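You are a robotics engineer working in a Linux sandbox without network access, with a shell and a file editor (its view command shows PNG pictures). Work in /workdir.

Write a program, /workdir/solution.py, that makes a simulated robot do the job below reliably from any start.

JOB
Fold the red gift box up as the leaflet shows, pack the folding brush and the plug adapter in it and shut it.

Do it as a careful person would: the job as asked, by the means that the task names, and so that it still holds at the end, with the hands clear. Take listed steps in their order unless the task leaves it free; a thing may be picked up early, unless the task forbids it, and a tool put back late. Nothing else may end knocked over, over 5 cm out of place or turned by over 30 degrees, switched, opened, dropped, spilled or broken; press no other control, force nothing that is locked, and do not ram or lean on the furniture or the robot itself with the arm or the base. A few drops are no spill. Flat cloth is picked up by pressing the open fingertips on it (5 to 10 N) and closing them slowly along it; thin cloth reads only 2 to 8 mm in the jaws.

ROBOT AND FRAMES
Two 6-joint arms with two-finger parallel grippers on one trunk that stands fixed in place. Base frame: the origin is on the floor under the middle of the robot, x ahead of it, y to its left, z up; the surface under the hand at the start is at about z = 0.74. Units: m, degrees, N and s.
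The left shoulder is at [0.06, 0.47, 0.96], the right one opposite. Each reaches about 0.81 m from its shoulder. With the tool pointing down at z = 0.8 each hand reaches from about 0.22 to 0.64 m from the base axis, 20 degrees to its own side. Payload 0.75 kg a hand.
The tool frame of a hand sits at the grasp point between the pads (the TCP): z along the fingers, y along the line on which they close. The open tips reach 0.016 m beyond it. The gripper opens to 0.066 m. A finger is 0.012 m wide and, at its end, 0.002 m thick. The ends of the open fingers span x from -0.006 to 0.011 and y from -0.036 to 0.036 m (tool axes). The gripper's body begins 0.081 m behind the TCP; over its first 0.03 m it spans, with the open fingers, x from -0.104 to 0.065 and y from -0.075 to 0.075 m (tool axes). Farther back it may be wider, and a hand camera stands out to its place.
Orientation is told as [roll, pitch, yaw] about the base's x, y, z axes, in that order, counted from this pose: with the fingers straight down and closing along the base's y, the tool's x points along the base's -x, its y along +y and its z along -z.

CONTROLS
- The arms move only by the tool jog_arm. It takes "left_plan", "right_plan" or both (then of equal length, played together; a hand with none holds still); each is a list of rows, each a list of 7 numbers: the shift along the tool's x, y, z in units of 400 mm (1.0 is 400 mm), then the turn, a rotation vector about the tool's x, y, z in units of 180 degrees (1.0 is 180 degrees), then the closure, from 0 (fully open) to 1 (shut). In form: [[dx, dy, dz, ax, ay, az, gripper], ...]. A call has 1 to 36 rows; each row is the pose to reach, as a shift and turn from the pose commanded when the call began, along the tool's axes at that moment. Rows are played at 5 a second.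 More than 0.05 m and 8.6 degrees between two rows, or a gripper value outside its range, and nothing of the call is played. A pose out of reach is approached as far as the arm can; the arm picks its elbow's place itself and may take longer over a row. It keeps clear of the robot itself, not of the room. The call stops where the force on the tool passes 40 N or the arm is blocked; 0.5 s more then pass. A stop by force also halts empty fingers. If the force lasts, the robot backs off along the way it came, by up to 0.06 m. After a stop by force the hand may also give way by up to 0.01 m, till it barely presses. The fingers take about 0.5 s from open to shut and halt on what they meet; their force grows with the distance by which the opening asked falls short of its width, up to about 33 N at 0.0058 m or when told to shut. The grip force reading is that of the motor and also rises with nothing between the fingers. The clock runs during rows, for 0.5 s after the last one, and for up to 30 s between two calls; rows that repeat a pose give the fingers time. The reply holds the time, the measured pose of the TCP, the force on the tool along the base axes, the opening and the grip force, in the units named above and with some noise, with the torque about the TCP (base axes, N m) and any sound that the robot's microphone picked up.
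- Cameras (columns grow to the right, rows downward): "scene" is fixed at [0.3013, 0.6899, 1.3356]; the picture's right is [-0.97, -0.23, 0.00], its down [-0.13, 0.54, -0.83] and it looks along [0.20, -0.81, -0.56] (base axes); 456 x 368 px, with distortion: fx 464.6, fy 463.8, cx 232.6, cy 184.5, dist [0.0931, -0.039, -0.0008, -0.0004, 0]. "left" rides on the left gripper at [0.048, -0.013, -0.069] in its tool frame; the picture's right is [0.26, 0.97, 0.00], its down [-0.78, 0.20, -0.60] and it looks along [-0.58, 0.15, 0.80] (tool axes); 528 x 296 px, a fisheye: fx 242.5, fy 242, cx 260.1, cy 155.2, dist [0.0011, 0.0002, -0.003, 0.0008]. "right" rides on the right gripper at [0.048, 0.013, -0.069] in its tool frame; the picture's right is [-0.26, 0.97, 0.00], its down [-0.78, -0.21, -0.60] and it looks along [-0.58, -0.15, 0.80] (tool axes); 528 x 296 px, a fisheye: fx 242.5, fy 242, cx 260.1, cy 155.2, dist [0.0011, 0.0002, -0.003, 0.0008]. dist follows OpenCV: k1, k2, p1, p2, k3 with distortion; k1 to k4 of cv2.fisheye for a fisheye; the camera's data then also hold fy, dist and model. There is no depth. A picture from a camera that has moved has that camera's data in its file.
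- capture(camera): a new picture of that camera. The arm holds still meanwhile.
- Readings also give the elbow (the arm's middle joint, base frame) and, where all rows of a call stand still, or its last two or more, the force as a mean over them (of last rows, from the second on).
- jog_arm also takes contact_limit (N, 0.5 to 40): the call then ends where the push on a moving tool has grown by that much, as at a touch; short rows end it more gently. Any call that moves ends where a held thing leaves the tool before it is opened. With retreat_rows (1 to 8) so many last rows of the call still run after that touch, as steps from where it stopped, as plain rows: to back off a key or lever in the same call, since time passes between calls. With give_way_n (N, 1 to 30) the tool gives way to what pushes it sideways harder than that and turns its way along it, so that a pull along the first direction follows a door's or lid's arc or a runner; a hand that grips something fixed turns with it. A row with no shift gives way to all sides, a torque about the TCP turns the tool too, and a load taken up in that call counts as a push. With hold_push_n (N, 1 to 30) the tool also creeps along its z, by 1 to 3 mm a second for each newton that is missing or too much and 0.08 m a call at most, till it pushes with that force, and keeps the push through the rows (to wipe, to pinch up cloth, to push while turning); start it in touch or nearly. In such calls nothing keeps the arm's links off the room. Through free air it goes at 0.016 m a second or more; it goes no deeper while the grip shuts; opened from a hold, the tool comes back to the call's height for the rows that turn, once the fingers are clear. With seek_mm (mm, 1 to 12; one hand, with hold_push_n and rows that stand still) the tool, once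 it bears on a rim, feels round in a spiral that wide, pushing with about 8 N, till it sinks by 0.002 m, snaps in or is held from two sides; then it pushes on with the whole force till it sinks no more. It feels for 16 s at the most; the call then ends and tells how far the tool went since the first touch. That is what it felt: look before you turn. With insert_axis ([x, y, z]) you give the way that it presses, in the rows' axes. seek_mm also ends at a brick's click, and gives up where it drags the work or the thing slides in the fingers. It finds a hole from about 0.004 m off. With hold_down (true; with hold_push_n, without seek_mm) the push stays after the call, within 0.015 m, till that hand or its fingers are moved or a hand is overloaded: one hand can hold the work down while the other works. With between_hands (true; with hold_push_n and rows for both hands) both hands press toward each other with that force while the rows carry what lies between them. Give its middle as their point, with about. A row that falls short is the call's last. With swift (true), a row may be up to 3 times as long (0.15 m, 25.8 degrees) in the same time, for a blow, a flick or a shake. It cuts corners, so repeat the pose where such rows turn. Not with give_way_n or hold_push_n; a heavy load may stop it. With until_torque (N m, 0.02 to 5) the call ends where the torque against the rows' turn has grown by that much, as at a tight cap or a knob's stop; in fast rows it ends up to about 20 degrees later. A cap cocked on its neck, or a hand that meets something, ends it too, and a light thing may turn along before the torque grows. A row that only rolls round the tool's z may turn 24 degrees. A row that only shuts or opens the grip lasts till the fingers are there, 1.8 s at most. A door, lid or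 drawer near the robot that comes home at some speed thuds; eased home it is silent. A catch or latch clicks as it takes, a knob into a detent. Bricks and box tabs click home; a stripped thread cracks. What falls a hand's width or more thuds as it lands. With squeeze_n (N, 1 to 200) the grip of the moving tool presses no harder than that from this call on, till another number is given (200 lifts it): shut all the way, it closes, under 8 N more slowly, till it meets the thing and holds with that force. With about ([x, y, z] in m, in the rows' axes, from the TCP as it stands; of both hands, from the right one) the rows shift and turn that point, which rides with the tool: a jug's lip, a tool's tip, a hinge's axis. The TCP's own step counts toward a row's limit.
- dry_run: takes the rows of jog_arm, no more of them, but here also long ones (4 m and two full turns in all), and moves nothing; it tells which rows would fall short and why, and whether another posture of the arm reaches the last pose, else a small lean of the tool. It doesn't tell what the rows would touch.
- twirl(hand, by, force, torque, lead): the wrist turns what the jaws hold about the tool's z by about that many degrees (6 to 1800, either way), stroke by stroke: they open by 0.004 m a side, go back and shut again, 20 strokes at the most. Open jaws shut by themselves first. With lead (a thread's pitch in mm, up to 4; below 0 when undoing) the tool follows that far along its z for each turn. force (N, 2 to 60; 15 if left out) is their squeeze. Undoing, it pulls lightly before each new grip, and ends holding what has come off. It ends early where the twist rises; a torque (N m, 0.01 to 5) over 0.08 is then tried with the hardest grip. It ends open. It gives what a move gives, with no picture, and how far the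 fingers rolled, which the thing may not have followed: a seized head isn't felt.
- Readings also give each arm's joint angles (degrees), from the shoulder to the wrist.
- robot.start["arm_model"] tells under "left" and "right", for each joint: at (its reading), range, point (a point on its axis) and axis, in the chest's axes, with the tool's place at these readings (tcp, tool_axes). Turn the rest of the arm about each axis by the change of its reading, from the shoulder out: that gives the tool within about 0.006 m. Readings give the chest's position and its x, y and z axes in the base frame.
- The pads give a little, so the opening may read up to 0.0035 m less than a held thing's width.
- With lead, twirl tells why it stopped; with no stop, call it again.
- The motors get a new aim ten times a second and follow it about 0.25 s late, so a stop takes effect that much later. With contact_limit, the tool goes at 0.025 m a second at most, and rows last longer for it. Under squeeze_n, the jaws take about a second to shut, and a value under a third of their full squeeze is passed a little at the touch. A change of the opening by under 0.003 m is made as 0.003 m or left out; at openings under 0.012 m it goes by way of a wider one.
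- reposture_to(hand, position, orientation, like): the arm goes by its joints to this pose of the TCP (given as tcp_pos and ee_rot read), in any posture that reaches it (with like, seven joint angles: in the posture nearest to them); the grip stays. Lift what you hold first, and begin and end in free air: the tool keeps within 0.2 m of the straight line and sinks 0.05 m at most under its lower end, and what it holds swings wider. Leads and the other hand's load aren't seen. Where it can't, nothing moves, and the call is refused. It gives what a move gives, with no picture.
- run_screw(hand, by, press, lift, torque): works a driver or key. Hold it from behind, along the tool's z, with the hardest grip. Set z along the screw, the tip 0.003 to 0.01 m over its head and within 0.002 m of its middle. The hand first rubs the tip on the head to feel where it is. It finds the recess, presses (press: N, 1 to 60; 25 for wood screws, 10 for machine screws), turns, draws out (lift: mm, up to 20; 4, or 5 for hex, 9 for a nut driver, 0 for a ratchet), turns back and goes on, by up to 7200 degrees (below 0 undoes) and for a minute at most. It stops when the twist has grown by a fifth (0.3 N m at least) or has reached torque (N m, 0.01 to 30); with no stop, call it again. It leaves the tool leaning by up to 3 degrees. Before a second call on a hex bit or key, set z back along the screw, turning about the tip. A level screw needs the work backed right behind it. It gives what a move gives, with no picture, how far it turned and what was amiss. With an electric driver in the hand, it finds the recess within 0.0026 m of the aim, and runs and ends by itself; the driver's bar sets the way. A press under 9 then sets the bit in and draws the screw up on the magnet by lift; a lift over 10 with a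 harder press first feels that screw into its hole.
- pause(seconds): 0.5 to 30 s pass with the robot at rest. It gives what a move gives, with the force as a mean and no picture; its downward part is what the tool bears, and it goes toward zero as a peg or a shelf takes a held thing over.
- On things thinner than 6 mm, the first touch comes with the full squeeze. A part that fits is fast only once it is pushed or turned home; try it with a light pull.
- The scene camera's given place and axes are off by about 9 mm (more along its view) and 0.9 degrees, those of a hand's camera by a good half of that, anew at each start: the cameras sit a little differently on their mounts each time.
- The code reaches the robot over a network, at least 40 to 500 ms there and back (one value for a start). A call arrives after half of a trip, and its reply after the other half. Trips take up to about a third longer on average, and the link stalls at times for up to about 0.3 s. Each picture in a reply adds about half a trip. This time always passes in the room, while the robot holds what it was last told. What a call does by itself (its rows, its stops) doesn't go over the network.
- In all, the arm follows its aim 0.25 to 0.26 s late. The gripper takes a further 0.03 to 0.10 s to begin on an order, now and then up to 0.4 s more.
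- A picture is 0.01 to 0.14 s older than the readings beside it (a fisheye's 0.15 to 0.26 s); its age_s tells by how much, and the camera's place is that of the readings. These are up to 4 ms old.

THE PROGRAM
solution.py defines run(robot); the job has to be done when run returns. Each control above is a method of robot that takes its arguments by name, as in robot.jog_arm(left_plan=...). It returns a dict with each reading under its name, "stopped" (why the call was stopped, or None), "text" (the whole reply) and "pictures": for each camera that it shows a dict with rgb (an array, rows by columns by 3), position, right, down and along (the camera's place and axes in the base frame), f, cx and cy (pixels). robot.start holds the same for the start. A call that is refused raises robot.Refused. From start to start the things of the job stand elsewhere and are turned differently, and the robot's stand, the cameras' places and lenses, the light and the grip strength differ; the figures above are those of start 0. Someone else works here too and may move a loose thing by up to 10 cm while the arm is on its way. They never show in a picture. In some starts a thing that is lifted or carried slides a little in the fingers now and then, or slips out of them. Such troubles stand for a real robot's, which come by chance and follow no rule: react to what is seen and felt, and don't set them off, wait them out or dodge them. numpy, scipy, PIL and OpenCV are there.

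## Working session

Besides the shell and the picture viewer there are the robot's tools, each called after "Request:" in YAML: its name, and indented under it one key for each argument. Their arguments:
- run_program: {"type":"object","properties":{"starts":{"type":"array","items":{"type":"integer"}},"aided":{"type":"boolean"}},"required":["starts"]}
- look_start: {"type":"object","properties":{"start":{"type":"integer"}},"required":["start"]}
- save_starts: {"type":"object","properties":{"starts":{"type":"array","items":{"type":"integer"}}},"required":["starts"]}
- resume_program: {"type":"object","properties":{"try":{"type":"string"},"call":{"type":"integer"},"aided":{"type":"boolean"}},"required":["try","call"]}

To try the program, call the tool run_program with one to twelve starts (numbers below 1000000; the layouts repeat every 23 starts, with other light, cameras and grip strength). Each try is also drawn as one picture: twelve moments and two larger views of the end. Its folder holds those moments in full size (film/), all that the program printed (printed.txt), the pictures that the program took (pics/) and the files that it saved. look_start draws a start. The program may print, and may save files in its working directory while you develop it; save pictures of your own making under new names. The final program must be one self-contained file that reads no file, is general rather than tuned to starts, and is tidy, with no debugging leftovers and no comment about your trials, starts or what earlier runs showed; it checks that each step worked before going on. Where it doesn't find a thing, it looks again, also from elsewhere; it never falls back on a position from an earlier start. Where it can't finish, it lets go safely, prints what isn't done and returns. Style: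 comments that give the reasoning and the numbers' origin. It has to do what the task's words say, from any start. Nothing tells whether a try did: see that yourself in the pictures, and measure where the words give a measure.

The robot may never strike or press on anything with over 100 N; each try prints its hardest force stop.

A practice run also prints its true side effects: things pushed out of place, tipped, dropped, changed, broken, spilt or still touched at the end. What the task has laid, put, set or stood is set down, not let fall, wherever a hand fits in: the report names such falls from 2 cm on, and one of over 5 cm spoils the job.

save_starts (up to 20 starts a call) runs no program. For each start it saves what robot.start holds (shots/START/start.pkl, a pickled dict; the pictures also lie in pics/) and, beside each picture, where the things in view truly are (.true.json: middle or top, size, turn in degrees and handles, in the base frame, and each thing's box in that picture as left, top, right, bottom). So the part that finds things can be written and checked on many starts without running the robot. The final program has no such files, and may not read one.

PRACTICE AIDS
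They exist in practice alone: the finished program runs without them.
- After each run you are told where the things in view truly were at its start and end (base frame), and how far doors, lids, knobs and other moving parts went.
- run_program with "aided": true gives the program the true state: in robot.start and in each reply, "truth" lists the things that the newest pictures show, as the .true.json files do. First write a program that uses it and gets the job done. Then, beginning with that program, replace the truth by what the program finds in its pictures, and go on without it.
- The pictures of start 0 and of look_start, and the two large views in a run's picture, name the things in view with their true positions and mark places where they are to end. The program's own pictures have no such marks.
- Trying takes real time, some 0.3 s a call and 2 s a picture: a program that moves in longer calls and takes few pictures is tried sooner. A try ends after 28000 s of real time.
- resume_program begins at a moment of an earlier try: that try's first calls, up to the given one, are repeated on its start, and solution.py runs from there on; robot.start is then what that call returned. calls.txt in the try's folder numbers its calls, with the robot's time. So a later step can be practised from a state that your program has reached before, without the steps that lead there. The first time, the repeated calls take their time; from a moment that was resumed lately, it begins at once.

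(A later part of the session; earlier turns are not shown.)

View /workdir/runs/123_start253012/film.png

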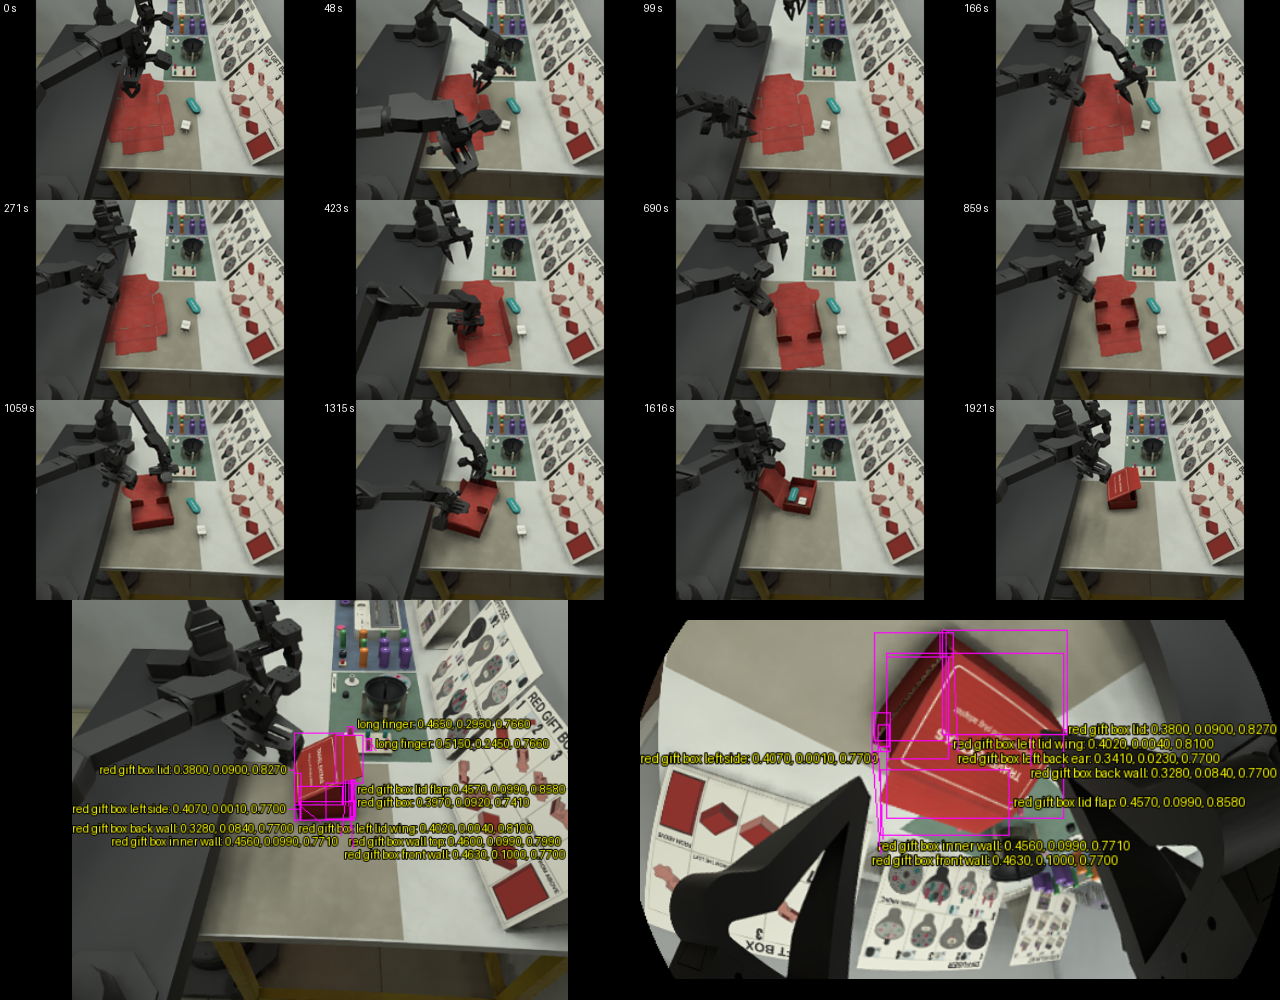

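View /workdir/runs/123_start299014/film.png

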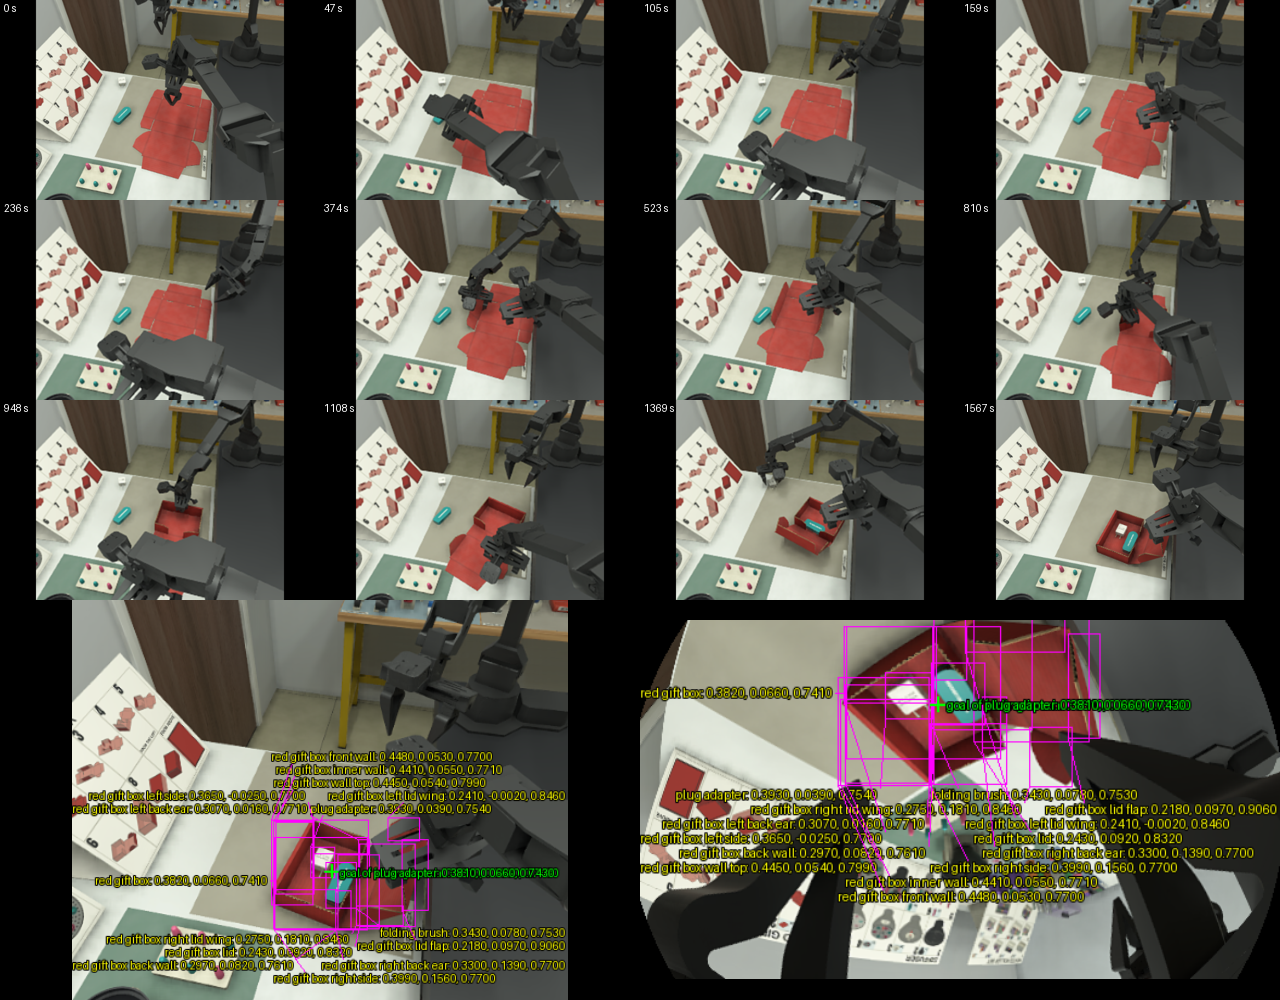

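```bash
cd /workdir && cat src/main.py src/shut.py src/station.py
```

```text
# ----------------------------------------------------------------- the job

def stages(bench):
    """The leaflet's steps: what is to be done, by which step, to what, and how it shows to be done."""
    def past(angle):
        return lambda name: bench.box[name] > angle

    return [("raise the sides", raise_panel, SIDES, past(55)),
            ("set the sides upright", overbend_side, SIDES, past(78)),
            ("fold the ears in", fold_ear, EARS, past(65)),
            ("crease the front wall", crease_front, ["front"], past(15)),
            ("raise it and roll the inner wall over", roll_inner_wall, ["front"], past(84)),
            ("press its tabs home", press_tabs, ["tabs"], lambda _: bench.clicks >= TABS),
            ("raise the lid's wings", raise_panel, WINGS, past(50)),
            ("raise the flap and the back wall", raise_back, ["back"], past(25)),
            ("pack the brush and the adapter", pack_item, list(KINDS), lambda name: packed(bench, name)),
            ("crease the lid", crease_lid, ["lid"], past(12)),
            ("tuck the wings and the flap in", tuck_lid, ["flap", "lid", *WINGS], past(80)),
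            ("press the lid flush", press_lid, ["lid"], lambda _: bench.box["back"] + bench.box["lid"] > 178.5)]


def run(robot):
    bench = Worker(robot)
    todo = stages(bench)
    try:
        bench.survey(bench.calibrate())
        while todo:
            bench.persist(*todo[0][1:])
            todo.pop(0)
        print("The box is folded, packed and shut.")
    except Exception as trouble:  # whatever has gone wrong, the hands must let go
        bench.back_off()
        print(f"Giving up: {trouble}. Not done: {'; '.join(stage[0] for stage in todo)}.")


# ---------------------------------------------------------------- shutting

def two_tips(one, other, ahead, spin):
    """The hand with its fingertips at two places, pointing as near to `ahead` as they allow."""
    y = unit(one - other) * spin
    z = unit(ahead - y * (ahead @ y))
    return pose(np.transpose([np.cross(y, z), y, z]), (one + other) / 2) @ FINGERTIP


def on_flap(box, x, reach, off=0):
    """A place on the flap's outer face, `reach` mm from its crease."""
    return box.point("flap", x, PANELS["flap"].distance + reach, -off)


def on_lid(box, x, reach, off=0):
    return box.point("lid", x, PANELS["lid"].distance + reach, -off)


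def over_corner(box, spin, back, lid, gap=18):
    """The nearly shut fingers astride the outer corner between lid and flap."""
    slope, flap = back + lid - 90, box["flap"] + 5
    roll = np.clip(slope + flap / 2, 40, 80)
    reach = min(20 + max(0, flap - 60) / 6, gap * np.sin(np.radians(roll - slope)) / np.sin(np.radians(flap)))
    tip = on_flap(box.but(back=back, lid=lid, flap=flap), 0, reach)
    return straddle(pose(p=tip) @ turn(2, 90), roll - 90, gap, spin)


def crease_lid(bench, _):
    """Bend the lid's crease a little, so that it and not the back wall gives when the lid is shut.

    One hand clamps the front wall. The other leads the lid's end round, which keeps the box from tipping.
    The farther the crease has been bent, the softer it is.
    """
    box, bend = bench.box, min(30 + 4 * bench.failures, 50)
    keys = [(box["back"] - 10, 0), (65, 0), (88, 0), (90, 18), (90, bend), (45, 14)]

    def path(spin, keys):
        return np.array([over_corner(box, spin, *key) for key in keys])

    # Leaning out by 42 degrees, the clamp stays clear of the flap.
    clamps = [straddle(move(0, -63, 50) @ turn(2, -90), -42, 24, spin, -12) for spin in SPINS]
    arm, spin, hold = bench.station([Way(spin, path(spin, keys), 18) for spin in SPINS],
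                                    [Way(None, np.array([T @ move(0, 0, -35), T]), 26) for T in clamps])
    holder = bench.other(arm)
    bench.approach(holder, hold.poses[0], 36)
    bench.work(holder, hold.poses[1])
    if bench.grip(holder, holder.goal, 8, push=1) < 5:
        raise Trouble("the front wall was missed")
    bench.approach(arm, path(spin, keys)[0], 18)
    bench.expect(back=45, lid=17)
    bench.lid_bend = bend
    bench.work(arm, *path(spin, steps(keys[:4], 6)))
    bench.work(arm, *path(spin, steps(keys[3:5], 6)), hold=SET)
    bench.work(arm, *path(spin, steps(keys[4:], 10)))
    bench.leave(arm)
    bench.park(arm)
    bench.release(holder, 44)
    bench.leave(holder)


def at_wing(box, side, soft, back, lid, out, up=0, gap=64):
    """One fingertip `up` mm off the place where it pushes the lid; the other on a wing's back, `out` mm off upright.

    A stiff lid is pushed by its flap: that force slants down, so the box hardly slides. A lid with a
    soft crease would buckle under it, and is pushed on its own back, by a hand that leans clear of the flap.
    """
    box, across = box.but(back=back, lid=lid), (86 + out - 47.5) / 1000
    if soft:
        upper, along, lean = on_lid(box, side * 47.5, 97, up + 2), 78, np.interp(back + lid, (90, 145), (-0.35, 0.26))
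    else:
        upper, along, lean = on_flap(box, side * 47.5, 8, up), 88, 0.26
    toward = unit((on_lid(box, 0, along, -37.5) - upper) * (0, 1, 1))
    lower = upper + side * across * X + toward * np.sqrt((gap / 1000) ** 2 - across ** 2)
    return two_tips(upper, lower, np.array([-0.97 * side, lean, -0.8]), -side)


def at_back(box, lid, up=0, gap=60):
    """One fingertip keeps the lid from rising past that angle; the other backs the box against the tucking."""
    upper = on_lid(box.but(back=90, lid=lid), -35, 53)
    behind = 0.0665 - upper[1]
    lower = upper + (0, behind, -np.sqrt((gap / 1000) ** 2 - behind ** 2))
    ahead = 0.94 * np.cross(unit(lower - upper), X) + 0.34 * X
    return move(0, up / 2, up) @ two_tips(upper, lower, ahead, -1) @ move(0, 0, -1.5)


def at_flap(box, lid, flap, over, reach, off=0, gap=62):
    """One fingertip on the flap's back and the other `over` mm above the lid."""
    box = box.but(back=90, lid=lid, flap=flap)
    lower, frame = on_flap(box, 20, reach, off), box.frames()["lid"]
    rise = np.clip((apply(inv(frame), lower)[2] * 1000 + over) / gap, -1, 1)
    upper = lower - gap / 1000 * (rise * frame[:3, 2] + np.sqrt(1 - rise ** 2) * frame[:3, 1])
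    ahead = 0.88 * np.cross(unit(upper - lower), X) - 0.47 * X
    return move(0, 0, 2.8) @ two_tips(upper, lower, ahead, 1)


# Back wall, lid and the wings' play, for a stiff and for a soft lid: the wings are pressed in
# before they reach the sides, and let go once they are between them.
WINGS_IN = [(60, 27, 22), (70, 35, 22), (70, 35, 0), (78, 45, 0), (86, 54, 0), (89, 60, 0), (90, 63, 5), (90, 63, 22)]
SOFT_IN = [(60, 38, 22), (70, 42, 22), (70, 42, 0), (78, 48, 0), (86, 54, 0), (89, 56, 0), (90, 59, 7), (90, 63, 22)]
# Lid, flap, the upper finger's height and the lower one's place: the flap is bent well
# under, so that its edge passes behind the front wall as the lid comes down.
FLAP_IN = [(60, 70, 15, 33), (60, 95, 5, 33), (60, 117, 2, 33), (63, 117, 0, 33), (66, 114, 0, 33), (71, 106, 0, 28)]
DRIFT = 18                        # mm by which the lid may draw the box along as it is brought over
SOFTENED = 42                     # bent farther than this, the lid's crease gives before the back wall's does


def tuck_lid(bench, _):
    """Both hands bring the lid over with its wings pressed in; then one holds it and one tucks the flap."""
    box, soft = bench.box, bench.lid_bend > SOFTENED
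    wings_in = box["back"] > 72 and box["lid"] > 42
    keys = [(box["back"] - 10, box["lid"], 22), (box["back"], box["lid"], 22), *(SOFT_IN if soft else WINGS_IN)]
    keys = keys[-1:] if wings_in else keys
    # If the flap's edge has landed on the front wall, the lid is already lower than the keys begin.
    low, bent = np.clip(box["back"] + box["lid"] - 90, 60, 70), min(box["flap"], 88)
    flap_keys = [(low, bent, np.interp(bent, (55, 70), (25, 12)), 33)]
    flap_keys += [(max(lid, low), flap, *rest) for lid, flap, *rest in FLAP_IN if flap > bent]

    def cup(side, keys, up=0):
        return np.array([at_wing(box, side, soft, *key, up) for key in keys])

    def course(side, ending):
        """A hand's whole way; the end of it also for a box that the lid has drawn along."""
        ending = np.array([*cup(side, keys[-1:], 25), *ending])
        return np.array([*cup(side, keys), *ending, *move(0, -DRIFT * (not wings_in), 0) @ ending[::-1]])

    tucking = [at_flap(box, *flap_keys[0], off=5), *(at_flap(box, *key) for key in flap_keys)]
    backing = [at_back(box, low + 2, 30), at_back(box, low + 2), at_back(box, 86)]
    tucker = bench.station([Way(None, course(1, tucking), 64, slice(0))], [Way(None, course(-1, backing), 64)])[0]
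    backer = bench.other(tucker)
    if not wings_in:
        bench.approach(tucker, cup(1, keys)[0], 64)
        bench.approach(backer, cup(-1, keys)[0], 64)
        bench.expect(back=90, lid=63, **dict.fromkeys(WINGS, 90))
        bench.lid_bend = keys[-1][1]
        for k in range(len(keys) - 1):
            bench.together([(arm, arm.ik(bench.box.pose @ cup(side, steps(keys[k:k + 2], 7))), None, 0.0)
                            for side, arm in ((1, tucker), (-1, backer))], hold=1)
        bench.work(backer, *cup(-1, keys[-1:], 25))
    bench.approach(backer, backing[0], 60)
    bench.expect(back=90, lid=low + 3)
    if not wings_in:
        bench.glance(backer, shift=DRIFT / 2.5)
    bench.work(backer, backing[1], step=0.005, hold=1)
    if not wings_in:
        bench.work(tucker, *cup(1, keys[-1:], 25))
    bench.approach(tucker, tucking[0], 62)
    bench.expect(lid=84, flap=92)
    inward = bench.box.pose[:3, 1]
    for start, end in zip(flap_keys, flap_keys[1:]):
        push = 2 * inward * (end[1] > 80) - 3 * Z * (end[2] < 1)
        bench.work(tucker, *(at_flap(box, *key) for key in steps([start, end], 5)), push=push, hold=1)
    # The flap's edge is only 10 mm down yet: the lid would spring up with the finger that leaves it.
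    bench.work(backer, at_back(box, 73), step=0.003, push=2, hold=1)
    away = pose(p=0.01 * (Z - inward)) @ tucker.goal
    bench.go(tucker, away, move(0, 0, 25) @ away, step=0.005)
    bench.leave(tucker)
    bench.work(backer, *(at_back(box, lid) for lid in np.linspace(75, 86, 6)), push=3, hold=3)
    bench.leave(backer, bench.box.pose @ at_back(box, 86, 45))


def press_lid(bench, _):
    """Push the lid level with shut fingertips near its front edge."""
    box = bench.box

    def at(heading, lid):
        return pressing(1000 * on_lid(box.but(lid=lid), 0, 108), heading, 20, 0, 0)

    start, level = box["lid"] - 12, 180.5 - box["back"]
    arm, heading, _ = bench.station([Way(heading, np.array([at(heading, start), at(heading, level)]), 0)
                                     for heading in range(0, 360, 30)])
    bench.approach(arm, at(heading, start), 0)
    bench.expect(lid=level, flap=90)
    bench.work(arm, *(at(heading, lid) for lid in np.linspace(start, level, 14)), push=1 + bench.failures, hold=SET)
    bench.leave(arm)


# ------------------------------------------------ where and how to do a step
# The arms reach only parts of the blank, so each step offers its ways as paths in the box's
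# frame, and the box is moved when none of them can be followed where it lies.

# `shared` picks the poses during which the other hand holds the box; `rising` names the panels
# that leave the table; `suits` may rule out arms and places.
Way = namedtuple("Way", "choice poses gap shared rising suits", defaults=[slice(None), (), lambda arm, frame: True])
Plan = namedtuple("Plan", "merit arm way hold")
ENOUGH, PLENTY = 6, 20            # degrees or mm to spare along a way


def straddle(hinge, roll, gap, spin, out=0, along=0, up=0):
    """One fingertip at a crease and the other `gap` farther out, rolled up about the first."""
    return (hinge @ move(out, along, up) @ turn(1, -roll) @ turn(2, -90 * spin) @ DOWN
            @ move(0, spin * gap / 2, 0) @ FINGERTIP)


def pressing(place, heading, tilt, spin, gap):
    """The fingertips down on a place (mm), the hand leaning back from `heading`."""
    T = move(*place) @ turn(2, heading) @ turn(1, -tilt) @ DOWN @ turn(2, spin) @ FINGERTIP
    return move(0, 0, place[2] - 1000 * apply(T, np.vstack(hand_parts(gap)[:2]))[:, 2].min()) @ T


def raised(box):
    """Points on the card that stands off the table."""
    points = box.points()
    return points[points[:, 2] > 0.008]


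def off_stand(frames, points):
    """Distance (mm) of card from the robot's stand, which overhangs the table: only flat card fits under it."""
    return 1000 * (apply(frames, points)[..., 0].min(-1, initial=1) - STAND[0])


def holds(boxes, places, gap, tilts=(12, 22, 32)):
    """Ways to press the blank down at one of the places, clear of its walls in each of these states."""
    walls, ways = np.vstack([raised(box) for box in boxes]), []
    for place, heading, tilt, spin in product(places, range(0, 360, 15), tilts, (0, 180)):
        T = pressing((*place, CARD), heading, tilt, spin, gap)
        poses = np.array([T @ move(0, 0, -30), T])
        if hand_distance(poses, gap, walls).min() > 4:
            ways.append(Way(None, poses, gap))
    return ways


def wall_grips(box):
    """Ways to pinch a standing wall from above: over it, around it and shut on it."""
    ways = []
    for name, spin in product(SIDES + ["front"] * int(box.locked), (1, -1)):
        thick, lean = 10 if name == "front" else CARD, 57 * np.cos(np.radians(box[name]))
        inside, gap = min(lean, 0) + CARD / 2 - thick - 8, abs(lean) + thick + 16
        poses = np.array([straddle(box.hinge(name), 0, gap, spin, inside, up=up) for up in (70, 12)]
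                         + [straddle(box.hinge(name), 0, thick, spin, CARD / 2 - thick, up=12)])
        if box[name] > 55 and hand_distance(poses, gap, box.points(family("lid"))).min() > 10:
            ways.append(Way(name, poses, gap))
    return ways


def partners(way, offers):
    """The other hand's offers that keep clear of a way: the ways, their poses and their distances."""
    if offers is None:
        return None
    poses = np.array([offer.poses for offer in offers])
    hand = apply(way.poses[way.shared], hand_points(way.gap)).reshape(-1, 3)
    room = np.array([hand_distance(offer.poses[-1], offer.gap, hand) for offer in offers])
    keep = np.flatnonzero(room > 5)
    return [offers[k] for k in keep], poses[keep], room[keep]


def detour(start, places, room, nearest, goals, free):
    """The stops on a way over a grid of places (x, y, yaw) to one of the goals, by Dijkstra's search; or None."""
    steps = np.array(list(product((-1, 0, 1), repeat=3)))
    queue, reached = [(0, k, []) for k in sorted(nearest)], set()
    while queue:
        cost, k, route = heappop(queue)
        if k in reached or not free(places[route[-1]] if route else start, places[k]):
            continue
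        reached.add(k)
        route = route + [k]
        if k in goals:
            stops, route = [start], places[route]
            while len(route):     # each stop takes a new grip, so corners are cut where they can be
                last = next(n for n in reversed(range(len(route))) if free(stops[-1], route[n]))
                stops, route = stops + [route[last]], route[last + 1:]
            return stops[1:]
        around = np.ravel_multi_index((np.unravel_index(k, room.shape) + steps).T, room.shape, ("clip", "clip", "wrap"))
        for n, length, spare in zip(around, np.linalg.norm(steps, axis=1), room.flat[around]):
            if spare > 0 and n not in reached:
                heappush(queue, (cost + length * (1 + 10 / spare), n, route))


class Worker(Bench):
    """Chooses among ways, moves the box to suit them, and has the moves that all steps share."""

    holder = None                 # the arm that last held the box down
    failures = 0                  # how often the present step has been tried in vain
    berth = 4                     # mm by which the card is to pass other things

    def ease(self, arm, T, gap, scenery):
        """What the arm has to spare along true poses: to its limits, the stand, the table's edge and things."""
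        q = arm.ik(T)
        slack = arm.slack(q)
        if slack < 0:
            return slack
        return min(slack, arm.off_stand(q, gap).min() + 5, 1000 * (T[:, 1, 3].min() - self.edge) - 15,
                   hand_distance(T, gap, scenery).min() - 4)

    def plan(self, frame, options, scenery):
        """The best arm, way and hold with the box at `frame`, or None."""
        best = Plan(0, None, None, None)
        for arm, (way, offers) in product(self.arms, options):
            ease = min(self.ease(arm, frame @ way.poses, way.gap, scenery), PLENTY)
            if ease < ENOUGH or off_stand(frame, self.box.points(way.rising)) < 0 or not way.suits(arm, frame):
                continue
            if offers is None:
                best = max(best, Plan(ease + PLENTY, arm, way, None), key=lambda plan: plan.merit)
                continue
            other, (hold_ways, poses, room) = self.other(arm), offers
            joints, room = other.ik(frame @ poses), np.minimum(room, PLENTY)
            slack = np.minimum(other.slack(joints), ease)
            bounds = (slack + room) * (slack >= ENOUGH)
            for k in np.argsort(-bounds)[:8]:
                if bounds[k] > best.merit:
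                    hold = hold_ways[k]
                    both = min(ease, self.ease(other, frame @ hold.poses, hold.gap, scenery))
                    links = np.vstack(other.parts(joints[k, -1], hold.gap)[-2:])
                    free = np.all(arm.clearance(arm.ik(frame @ way.poses[way.shared]), way.gap, links) > 10)
                    if free and both >= ENOUGH and both + room[k] > best.merit:
                        best = Plan(both + room[k], arm, way, hold)
        return best if best.arm else None

    def better_place(self, options, scenery):
        """The places by which to slide the box, weighing the way against what is then to spare; or None."""
        box, distance = self.box, distance_map(scenery)
        card = box.points()
        low = card[card[:, 2] < 0.07]
        walls = card[(card[:, 2] > 0.008) & (card[:, 2] < STAND[1] - TABLE)]

        def margins(frames):
            points = apply(frames, low)
            # Flat panels may jut 25 mm over the table's edge, and reach 65 mm under the stand.
            # The leaflets lean along the far side, from x = 0.66 m on at the nearest.
            return np.stack([distance[cells_of(points)].min(-1) - self.berth,
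                             1000 * (points[..., 1].min(-1) - self.edge) + 25, 660 - 1000 * points[..., 0].max(-1),
                             off_stand(frames, low) + 65, off_stand(frames, walls)], -1)

        def free(start, end):
            return np.all(margins(polyline([start, end], 0.005, 1)) > now - 1)

        # A flat blank can be dragged but not turned: the fingertips have too little leverage on it.
        axes = range(250, 460, 15), range(-290, 200, 20), range(-180, 180, 10) if wall_grips(box) else [box["yaw"]]
        x, y, yaw = np.array(list(product(*axes))).T
        cost = np.hypot(x - box["x"], y - box["y"]) / 25 + np.abs(wrap(yaw - box["yaw"])) / (10 if box.locked else 4)
        places, now = box.but(x=x, y=y, yaw=yaw).pose, np.minimum(margins(box.pose), 0)
        room, best, blocked = np.zeros(len(places)), (-np.inf, None), set()
        for batch in np.array_split(np.argsort(cost), 60):
            if 2 * PLENTY - cost[batch[0]] < best[0]:
                break
            room[batch] = margins(places[batch]).min(-1)
            batch = batch[room[batch] > 0]
            slack = np.max([arm.slack(arm.ik(places[batch, None] @ way.poses))
                            * (off_stand(places[batch], box.points(way.rising)[::2]) > 6)
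                            for arm, (way, _) in product(self.arms, options)], 0)
            for k, spare, price in zip(batch, slack, cost[batch] + np.maximum(15 - room[batch], 0) / 3):
                if spare >= ENOUGH + 2 and min(spare, PLENTY) + PLENTY - price > best[0]:
                    plan = self.plan(places[k], options, scenery)
                    if plan and plan.merit - price > best[0] and free(box.pose, places[k]):
                        best = plan.merit - price, [places[k]]
                    elif plan:
                        blocked.add(k)
        if best[1] is None and blocked:
            nearest = [k for k in np.argsort(cost) if room[k] > 0][:30]
            return detour(box.pose, places, room.reshape([len(axis) for axis in axes]), nearest, blocked, free)
        return best[1]

    def shift_box(self, goal, scenery):
        """Slide the box toward a pose, as far as one grip goes: by a wall or, while flat, by pressing on it."""
        path, best = polyline([self.box.pose, goal], 0.012, 3), ((1, 0),)
        flat_places = [(0, 0)] if self.box["back"] else [(0, 0), (0, 185)]
        for grips in (wall_grips(self.box), holds([self.box], flat_places, 66, (12,))):
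            for arm, grip in product(self.arms, grips):
                if self.ease(arm, path[0] @ grip.poses, grip.gap, scenery) > 2:
                    eases = np.array([self.ease(arm, F @ grip.poses, grip.gap, scenery) for F in path] + [0])
                    count = np.argmax(eases <= 2)
                    best = max(best, ((count, eases[:count].min()), arm, grip), key=lambda entry: entry[0])
            if best[0][0] > 1:
                break
        else:
            raise Trouble("the box cannot be taken hold of to move it")
        (count, _), arm, grip = best
        self.clear_for(arm, path[:count] @ grip.poses[-1], grip.gap)
        self.approach(arm, grip.poses[0], grip.gap)
        self.work(arm, grip.poses[1])
        F = path[count - 1]
        if grip.choice:
            if self.grip(arm, self.box.pose @ grip.poses[2], 15) < 1.2:
                raise Trouble("the wall was missed")
            try:
                self.go(arm, *path[1:count] @ grip.poses[2], hold=2)
            finally:
                if apart(arm.now, F @ grip.poses[2])[0] > 0.006:
                    self.berth += 8       # it has run into something that the survey made too small
                self.box = self.box.at(arm.now @ inv(grip.poses[2]))
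        else:
            # Fingertips slip on card unless they press hard, and then they lag: so they also push ahead.
            self.go(arm, arm.goal, push=8, hold=1)
            ahead = (F @ grip.poses[1] - arm.goal)[:3, 3]
            self.go(arm, *path[1:count] @ grip.poses[1], push=3.5 * unit(ahead) - 8 * Z, degrees=3, hold=2)
            self.box = self.box.at(F)
        self.release(arm, grip.gap, self.box.pose @ grip.poses[1])
        self.leave(arm, self.box.pose @ grip.poses[0])
        self.look()

    def station(self, ways, offers=None):
        """Choose an arm and one of the ways, and for the other arm one of the offers; move the box if need be."""
        if self.failures > 1:     # the way that seems best has not worked, so others get their turn
            ways = [ways[k] for k in np.random.default_rng(self.failures).permutation(len(ways))[::2]]
        options = [(way, partners(way, offers)) for way in ways]
        options = [(way, offers) for way, offers in options if offers is None or offers[0]]
        for _ in range(7):
            scenery = self.scenery()
            plan = self.plan(self.box.pose, options, scenery)
            if plan:
                self.clear_for(plan.arm, self.box.pose @ plan.way.poses, plan.way.gap)
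                return plan.arm, plan.way.choice, plan.hold
            places = self.better_place(options, scenery)
            stops = len(places) if places else np.inf
            # Sliding an item aside is safer than threading the box past it by several stops.
            if stops > 2 and make_room(self, options, stops):
                continue
            if not places:
                break
            self.shift_box(places[0], scenery)
        raise Trouble("the box cannot be got to where the next step is within reach")

    # ---- shared moves

    def clear_for(self, arm, poses, gap):
        """Send the other hand away if it is near this arm's path."""
        other, swept = self.other(arm), np.vstack([part for q in arm.ik(poses) for part in arm.parts(q, gap)])
        if not other.busy and hand_distance(other.goal, other.gap, swept) < 40:
            self.park(other)

    def work(self, arm, *poses, **how):
        """Follow poses in the box's frame."""
        self.go(arm, *self.box.pose @ np.array(poses), **how)

    def approach(self, arm, T, gap):
        """Come to a pose in the box's frame and, unless the other hand has the box, make sure it is there."""
        self.reach(arm, self.box.pose @ T, gap)
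        arm.busy = True
        if not self.other(arm).busy:
            self.glance(arm)

    def hold(self, arm, way, force):
        self.holder = arm
        self.approach(arm, way.poses[0], way.gap)
        self.work(arm, way.poses[1], step=0.008)
        self.go(arm, arm.goal, push=force, hold=1)

    def grip(self, arm, T, squeeze, push=0.0, least=4):
        """Shut the fingers with that force (N) till they go no farther or are within `least`. Gives the opening."""
        for _ in range(6):
            before = arm.gap
            self.go(arm, T, gap=0, push=push, hold=4, squeeze_n=squeeze)
            if abs(arm.gap - before) < 1.5 or arm.gap < least:
                break
        return arm.gap

    def release(self, arm, gap, T=None):
        if abs(arm.gap - gap) > 3:
            self.go(arm, arm.goal if T is None else T, gap=gap, hold=5, squeeze_n=200)

    def leave(self, arm, T=None):
        """Draw the hand off, by default along its fingers."""
        self.go(arm, arm.goal @ move(0, 0, -40) if T is None else T)
        arm.busy = False

    def anchor(self, arm, T):
        """The hand has drawn the blank along, and stands at that pose in its frame."""
        shift = 1000 * (arm.now - self.box.pose @ T)[:, 3]
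        self.box = self.box.but(x=self.box["x"] + shift[0], y=self.box["y"] + shift[1])

    def rise(self, arm):
        """Up by about 40 mm: straight or, with a stretched arm, by a swing from the shoulder."""
        above = move(0, 0, 40) @ arm.goal
        if arm.slack(np.array([arm.aim, arm.ik(above)])) > -2:
            self.go(arm, above)
        else:
            self.swing(arm, arm.aim - np.radians([0, 5, 0, 0, 0, 0]))

    def back_off(self):
        """After trouble: let go of the card and get the hands off it."""
        for arm in sorted(self.arms, key=lambda arm: arm is self.holder):
            moves = [lambda: self.release(arm, min(arm.gap + 16, 66)), lambda: self.leave(arm), lambda: self.rise(arm)]
            for step in moves * arm.busy:
                try:
                    step()
                except Trouble:
                    pass
            arm.busy = False

    def persist(self, step, names, done):
        """Repeat a step, which sees to one of the names, until a look shows all of them done."""
        self.failures = tries = 0
        while todo := [name for name in names if not done(name)]:
            tries += 1
            if self.failures > 8 or tries > 16:
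                raise Trouble(f"it did not work with: {', '.join(todo)}".replace("_", " "))
            try:
                step(self, todo)
            except Trouble as trouble:
                print(f"Starting the step over: {trouble}.")
                self.back_off()
            self.look()
            self.failures += not any(map(done, todo))
```

```bash
cd /workdir && cat src/bench.py src/box.py; cat mk.sh; cat exp.py | head -80
```

```text
# --------------------------------------------------------------- the bench

class Bench(Body):
    """The robot, with what it knows of the box and the room."""

    def __init__(self, robot):
        super().__init__(robot)
        self.box = None
        self.loose = {}           # creases that were bent since the last look, with their angles before
        self.items = {}           # poses by name of those seen on the table
        self.boxed = {}           # the same, in the box's frame, of those that lie in it
        self.fallen = set()       # the names of those that have slipped out of the fingers
        self.laid = set()         # and of those that the fingers have set down in the box
        self.lid_bend = 0         # how far the lid's crease has been bent
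        self.edge = -1.0          # y of the table's right edge
        # Until the table has been surveyed, anything on its far half may be 0.1 m high.
        self.standing = standing_points(0.1 * (CELLS[..., 0] > 0.55))

    def other(self, arm):
        return self.arms[1 - self.arms.index(arm)]

    def lying(self):
        return [item for item in ITEMS if item.name in self.items]

    def scenery(self, *without):
        """Points on what lies and stands around the box."""
        return np.vstack([self.standing] + [item_points(item, self.items[item.name])
                                            for item in self.lying() if item not in without])

    def things(self, arm):
        """Points on all that this arm must not hit."""
        other = self.other(arm)
        card = [apply(self.box.pose, self.box.points())] if self.box else []
        return np.vstack(card + [self.scenery()] + other.parts(other.q, other.gap))

    def route(self, arm, goal, gap, least=8):
        """A way that passes things by that much (mm): straight out, across by the joints, straight in."""
        things = self.things(arm)
        limit = min(-2, arm.slack(arm.aim[None]) - 0.5)       # an arm at its limits must still get away

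        def exits(T, gap):
            for back, up in ((0, 0), (0, 50), (50, 0), (50, 50), (0, 110), (90, 0), (60, 110), (0, 170)):
                end = move(0, 0, up) @ T @ move(0, 0, -back)
                q = arm.ik(polyline([T, end], 0.015, 5))
                if arm.slack(q[1:]) > limit:
                    room = arm.clearance(q, gap, things)
                    if room.min() > min(room[0], least) - 1.5:
                        yield back + up, end, q[-1]

        ways = product(exits(arm.goal, arm.gap), list(exits(goal, gap)), (0, 70, 150, 160, 240, 320))
        best = least, None
        for (out, start, q0), (back, _, q1), rise in sorted(ways, key=lambda w: w[0][0] + w[1][0] + w[2]):
            middle = (q0 + q1) / 2
            if rise > 150:        # a stretched arm gets higher only by swinging up from the shoulder
                middle[1] -= rise / 1000
            else:
                middle = arm.ik(move(0, 0, rise) @ arm.fk(middle))
            q = np.vstack([np.linspace(q0, middle, 14), np.linspace(middle, q1, 14)])
            if not arm.slack(q) > limit:
                continue
            lowest = 1000 * (apply(arm.fk(q), hand_points(gap))[..., 2].min() - TABLE)
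            room = min(arm.clearance(q, max(gap, arm.gap), things).min(), lowest + 10)
            if room > best[0]:
                best = room, ([start] if out else [], [middle, q1] if rise else [q1], [goal] if back else [])
            if room > 25:
                break
        return best[1]

    def reach(self, arm, goal, gap=None):
        """Bring the hand to a true pose, clear of everything; without a gap, its grip stays."""
        width = arm.gap if gap is None else gap
        way = self.route(arm, goal, width)
        if not way and self.send_away(self.other(arm)):
            way = self.route(arm, goal, width)
        if not (way := way or self.route(arm, goal, width, least=3)):
            raise Trouble(f"the {arm.hand} arm has no free way")
        out, across, back = way
        if out:
            self.go(arm, *out)
        self.swing(arm, *across, gap=gap)
        self.sync(arm, arm.aim)
        if back:
            self.go(arm, *back, hold=1)

    # ---- looking

    def view(self, arm=None):
        pic = self.picture(arm)
        camera = arm.camera(pic["q"]) if arm else camera_pose(pic)
        return View(pic, camera, STAND_PARTS + [part for arm in self.arms for part in arm.parts(arm.q, arm.gap)])

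    def aim_camera(self, arm, target, distance=340, slope=40, veer=0):
        """Put the hand's camera that far (mm) from the target, looking down on it from its own side."""
        gap = 66 if arm.empty else arm.gap
        changes = sorted(product((0, 50, 100, 160), (0, -12, 12, -24, 24), (0, -20, 20, -40, 40)),
                         key=lambda c: c[0] / 3 + abs(c[1]) + abs(c[2]) * 0.7)
        for last_resort in (False, True):
            things = self.things(arm)
            for farther, steeper, aside in changes:
                # The clear part of the picture lies about 21 degrees off the fingers' axis.
                T = (pose(p=target) @ turn(2, arm.heading(target) + veer + aside) @ turn(1, -slope - steeper)
                     @ move(0, 0, distance + farther) @ turn(1, 21) @ DOWN @ move(-48, 0, 69))
                q = arm.ik(T)[None]
                if arm.slack(q) > 5 and arm.clearance(q, gap, things)[0] > 40:
                    if apart(T, arm.goal)[0] > 0.03 or apart(T, arm.goal)[1] > 8 or gap > arm.gap + 5:
                        self.reach(arm, T, None if arm.load else gap)
                    return
            if last_resort or not self.send_away(self.other(arm)):
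                raise Trouble(f"the {arm.hand} hand has no place to look from")

    def overview(self, veer=0):
        """Both hands stand back and look at the box."""
        points = apply(self.box.pose, self.box.points())
        target = (points.min(0) + points.max(0)) / 2
        for arm in sorted(self.arms, key=lambda arm: np.linalg.norm(arm.goal[:3, 3] - target)):
            self.aim_camera(arm, target, veer=veer * np.sign(arm.shoulder[1]))
        return [self.view(arm) for arm in self.arms]

    def park(self, arm):
        """Out of the other arm's way."""
        side = np.sign(arm.shoulder[1])
        self.reach(arm, move(350, 380 * side, 1020) @ turn(2, -30 * side) @ DOWN)

    def send_away(self, arm):
        """Park an arm unless it is at work, and tell whether it was. The other one stays put meanwhile."""
        other = self.other(arm)
        if arm.busy:
            return False
        busy, other.busy = other.busy, True
        try:
            self.park(arm)
        finally:
            other.busy = busy
        return True

    def expect(self, **angles):
        """Take it that creases now stand at these angles, until the next look."""
        self.loose = {name: self.box[name] for name in angles} | self.loose
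        self.box = self.box.but(**angles)

    def look(self):
        """See where the box is and how its loose creases stand; if that fails, from other sides too."""
        for veer in (0, -30, 25):
            views = self.overview(veer)
            box = see_box(views, self.box, self.loose)
            # If that fits badly, the box may have been moved, or the creases may have stayed as they were.
            for guess in [self.box] + [self.box.but(**self.loose)] * bool(self.loose):
                if mismatch(views, box) > 0.015:
                    bent = [name for name in PANELS if self.box[name]]
                    again = see_box(views, search_box(views, guess, 140, 48)[0], bent)
                    box = min(box, again, key=lambda box: mismatch(views, box))
            if mismatch(views, box) < 0.04:
                # Red on red, the double wall's inside is hardly seen; but the tabs leave it no choice.
                self.box, self.loose = box.but(rim=82, inner=98) if box.locked else box, {}
                return
        raise Trouble("the box does not look as it should")

    def glance(self, arm, shift=3.5):
        """A last look from just over the work: it takes out what is left of this arm's errors (about `shift` mm)."""
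        views = [self.view(arm)]
        box = see_box(views, self.box, self.loose, shift)
        if mismatch(views, box) > 0.1 or 1000 * apart(box.pose, self.box.pose)[0] > 4 * shift:
            raise Trouble("the box is not where it was")
        self.box = box

    def find_blank(self, veer):
        """Search the scene picture and, if that isn't enough, the hands' pictures from more and more places."""
        def search(views):
            # By area the blank is much the same end for end, so its edges tell which way round it lies.
            found = [search_box(views, Box(x=380, y=-80, yaw=yaw), 300, 42) for yaw in (0, 90, 180, -90)]
            return max(found, key=lambda entry: sum(locate_camera(view, entry[0])[2] for view in views))

        views = [self.view()]
        for y in (None, 0, -200, 200):
            if y is not None:
                for arm in self.arms:
                    self.aim_camera(arm, mm(380, y, 740), distance=400)
                views += [self.view(arm) for arm in self.arms] + [self.view()]
            box, share = search(views)
            if share > 0.35:
                self.box = box
                self.box, share = search(views + self.overview(veer))
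                if share > 0.45:
                    return
        raise Trouble("the flat box was not found")

    def calibrate(self):
        """Find the blank and the arms' errors; anew if the blank was moved meanwhile."""
        for arm in self.arms:
            self.sync(arm, arm.q)
        for attempt, veer in enumerate((0, -30, 25, 0)):
            self.find_blank(veer)
            sights, views = {arm: [] for arm in self.arms}, []

            def note(view):
                sight = sight_of(view, self.box)
                views.append(view)
                if sight:
                    sights[view.pic["arm"]].append(sight)
                    self.box, good = fit_errors(sights, self.box)
                    return good

            for view in self.overview():
                note(view)
            for arm in self.arms:
                self.park(self.other(arm))
                pic = views[self.arms.index(arm)].pic
                for q in telling_postures(arm, pic, self.box, self.things(arm), 10, attempt):
                    if self.route(arm, arm.fk(q), 66):
                        self.reach(arm, arm.fk(q), 66)
                        note(self.view(arm))
            last = self.overview()
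            good = [note(view) for view in last][-1]
            for view in views:
                view.camera = view.pic["arm"].camera(view.pic["q"])
            before, after = (see_box(pair, self.box) for pair in (views[:2], last))
            shift, angle = apart(before.pose, after.pose)
            if good and min(good) >= 9 and shift < 0.003 and angle < 1:
                return views
        raise Trouble("the arms could not be calibrated")

    def sweep(self, x):
        """Pictures of a strip across the table, x mm ahead."""
        views = []
        for arm in self.arms:
            side = np.sign(arm.shoulder[1])
            for y in (-190, -40, 110, 260):
                self.aim_camera(arm, mm(x, side * y, 740), distance=310, slope=35)
                views.append(self.view(arm))
        return views

    def note_item(self, item, views, allowed=True):
        """Search the table as far as the hands get. Gives the item as it lies, or None."""
        x, y, _ = np.moveaxis(CELLS, -1, 0)
        allowed = allowed & (x > 0.15) & (x < 0.73) & (y > self.edge) & (y < 0.5) & (distance_map(self.standing) > 12)
        kinds = KINDS[item.name][:None if item.name in self.fallen else 1]
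        T, score, item = max(((*find_item(kind, views, allowed), kind) for kind in kinds), key=lambda entry: entry[1])
        if score > item.least:
            self.items[item.name] = T
            return item

    def survey(self, views):
        """Learn where the table ends and what is on it."""
        views = views[-2:] + self.sweep(580)
        self.edge = table_edge(views, self.box)
        self.standing = standing_points(neighbour_heights(views))
        for item in ITEMS:
            self.note_item(item, views)


# ----------------------------------------------------------------- the box
# The box's frame has its origin on the table under the middle of the base and +y toward
# the lid. Sizes are in mm, measured on pictures of the flat blank.

CARD = 3.0
Panel = namedtuple("Panel", "parent heading distance corners")


def blank_panels():
    """Each panel hangs on a crease that lies `distance` from the origin, toward `heading`."""
    def whole(*half):
        return np.array(half + tuple((-x, y) for x, y in half[::-1]), float)

    panels = {
        "base": Panel(None, 0, 0, whole((91.5, -66.5), (91.5, 66.5))),
        "front": Panel("base", -90, 66.5, whole((92, -123.5), (92, -66.5))),
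        "rim": Panel("front", -90, 123.5, whole((88.8, -130.5), (89, -123.5))),
        "inner": Panel("rim", -90, 130.5, whole((33, -187), (34.5, -190), (65, -190), (66.5, -187),
                                                (86.5, -187), (88.8, -130.5))),
        "back": Panel("base", 90, 66.5, whole((92, 66.5), (92, 123.8))),
        "lid": Panel("back", 90, 123.8, whole((88, 123.8), (88, 246.6))),
        "flap": Panel("lid", 90, 246.6, whole((82, 246.6), (70.5, 295))),
    }
    side = np.array([(91.5, -63.2), (148.5, -63.2), (148.5, 63.2), (91.5, 63.2)])
    ear = np.array([(94.5, 63.2), (146.5, 63.2), (146.5, 104.3), (137, 122.5), (94.5, 122.5)])
    wing = np.array([(87, 128.3), (96, 130), (107, 137), (117, 148), (127, 163), (137, 182), (137, 221.5),
                     (87, 239.8)])
    for name, k, heading in (("right", 1, 0), ("left", -1, 180)):
        panels[f"{name}_side"] = Panel("base", heading, 91.5, side * (k, 1))
        panels[f"{name}_front_ear"] = Panel(f"{name}_side", -90, 63.2, ear * (k, -1))
        panels[f"{name}_back_ear"] = Panel(f"{name}_side", 90, 63.2, ear * (k, 1))
        panels[f"{name}_wing"] = Panel("lid", heading, 87, wing * (k, 1))
    return panels


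PANELS = blank_panels()
SIDES, EARS, WINGS = ([name for name in PANELS if name.endswith(kind)] for kind in ("side", "ear", "wing"))
CREASES = {name: turn(2, p.heading) @ move(p.distance, 0, CARD / 2) for name, p in PANELS.items()}


def family(name):
    """A panel and all that hang on it."""
    return [name] + [other for child, panel in PANELS.items() if panel.parent == name for other in family(child)]


def border(corners, step):
    """Points along a polygon, with the direction in which it goes on from each."""
    points, ways = [], []
    for a, b in zip(corners, np.roll(corners, -1, 0)):
        n = int(np.ceil(np.linalg.norm(b - a) / step))
        points += list(np.linspace(a, b, n, endpoint=False))
        ways += [unit(b - a)] * n
    return np.array(points), np.array(ways)


def face(corners, step=12):
    """Points (m) all over a panel, in the middle of the card."""
    ticks = [np.arange(a + step / 2, b - step / 3, step) for a, b in zip(corners.min(0), corners.max(0))]
    grid = np.stack(np.meshgrid(*ticks), -1).reshape(-1, 2)
    inside = [cv2.pointPolygonTest(corners.astype(np.float32), p.tolist(), False) > 0 for p in grid]
    flat = np.vstack([border(corners, 8)[0], grid[np.array(inside, bool)]])
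    return np.c_[flat, np.full(len(flat), CARD / 2)] / 1000


FACES = {name: face(panel.corners) for name, panel in PANELS.items()}


class Box(dict):
    """The box's place (x, y in mm, yaw) and the angles of its creases; arrays give stacks of poses."""

    def __missing__(self, name):
        return 0.0

    def but(self, **changes):
        return Box(self, **changes)

    def at(self, T):
        return self.but(x=1000 * T[0, 3], y=1000 * T[1, 3], yaw=np.degrees(np.arctan2(T[1, 0], T[0, 0])))

    @property
    def pose(self):
        return move(self["x"], self["y"], 1000 * TABLE) @ turn(2, self["yaw"])

    @property
    def locked(self):
        """Whether the inner wall's tabs are home: without them the front wall sinks back to 57 degrees."""
        return self["front"] > 84

    def frames(self):
        """For each panel the motion that takes it from the flat blank to its place in the box's frame."""
        frames = {"base": np.eye(4)}
        for name, panel in list(PANELS.items())[1:]:
            frames[name] = frames[panel.parent] @ CREASES[name] @ turn(1, -self[name]) @ inv(CREASES[name])
        return frames

    def point(self, name, *flat):
        return apply(self.frames()[name], mm(*flat))

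    def hinge(self, name):
        """Frame on the parent's inner face at a crease: x out across it, y along it, z up."""
        return self.frames()[PANELS[name].parent] @ CREASES[name] @ move(0, 0, CARD / 2)

    def points(self, names=PANELS):
        frames = self.frames()
        return np.vstack([apply(frames[name], FACES[name]) for name in names] + [np.zeros((0, 3))])


FLAT = Box()
cd /workdir; FILES=""; for f in geo shape arm box vision calibrate room items bench station fold pack shut main; do [ -f src/$f.py ] && FILES="$FILES src/$f.py"; done
cat $FILES > full.py
cat full.py devrun.py "$@" > devlib.py
python3 -c "import ast;ast.parse(open('devlib.py').read())"
cat > solution.py <<'F'
import sys,shutil
sys.path.insert(0,'/workdir'); sys.dont_write_bytecode=True
shutil.copy('/workdir/devlib.py','devlib_used.py')
import devlib
def run(robot): devlib.run(robot)
F
def body(b,resumed): chain(b,resumed,12)
```

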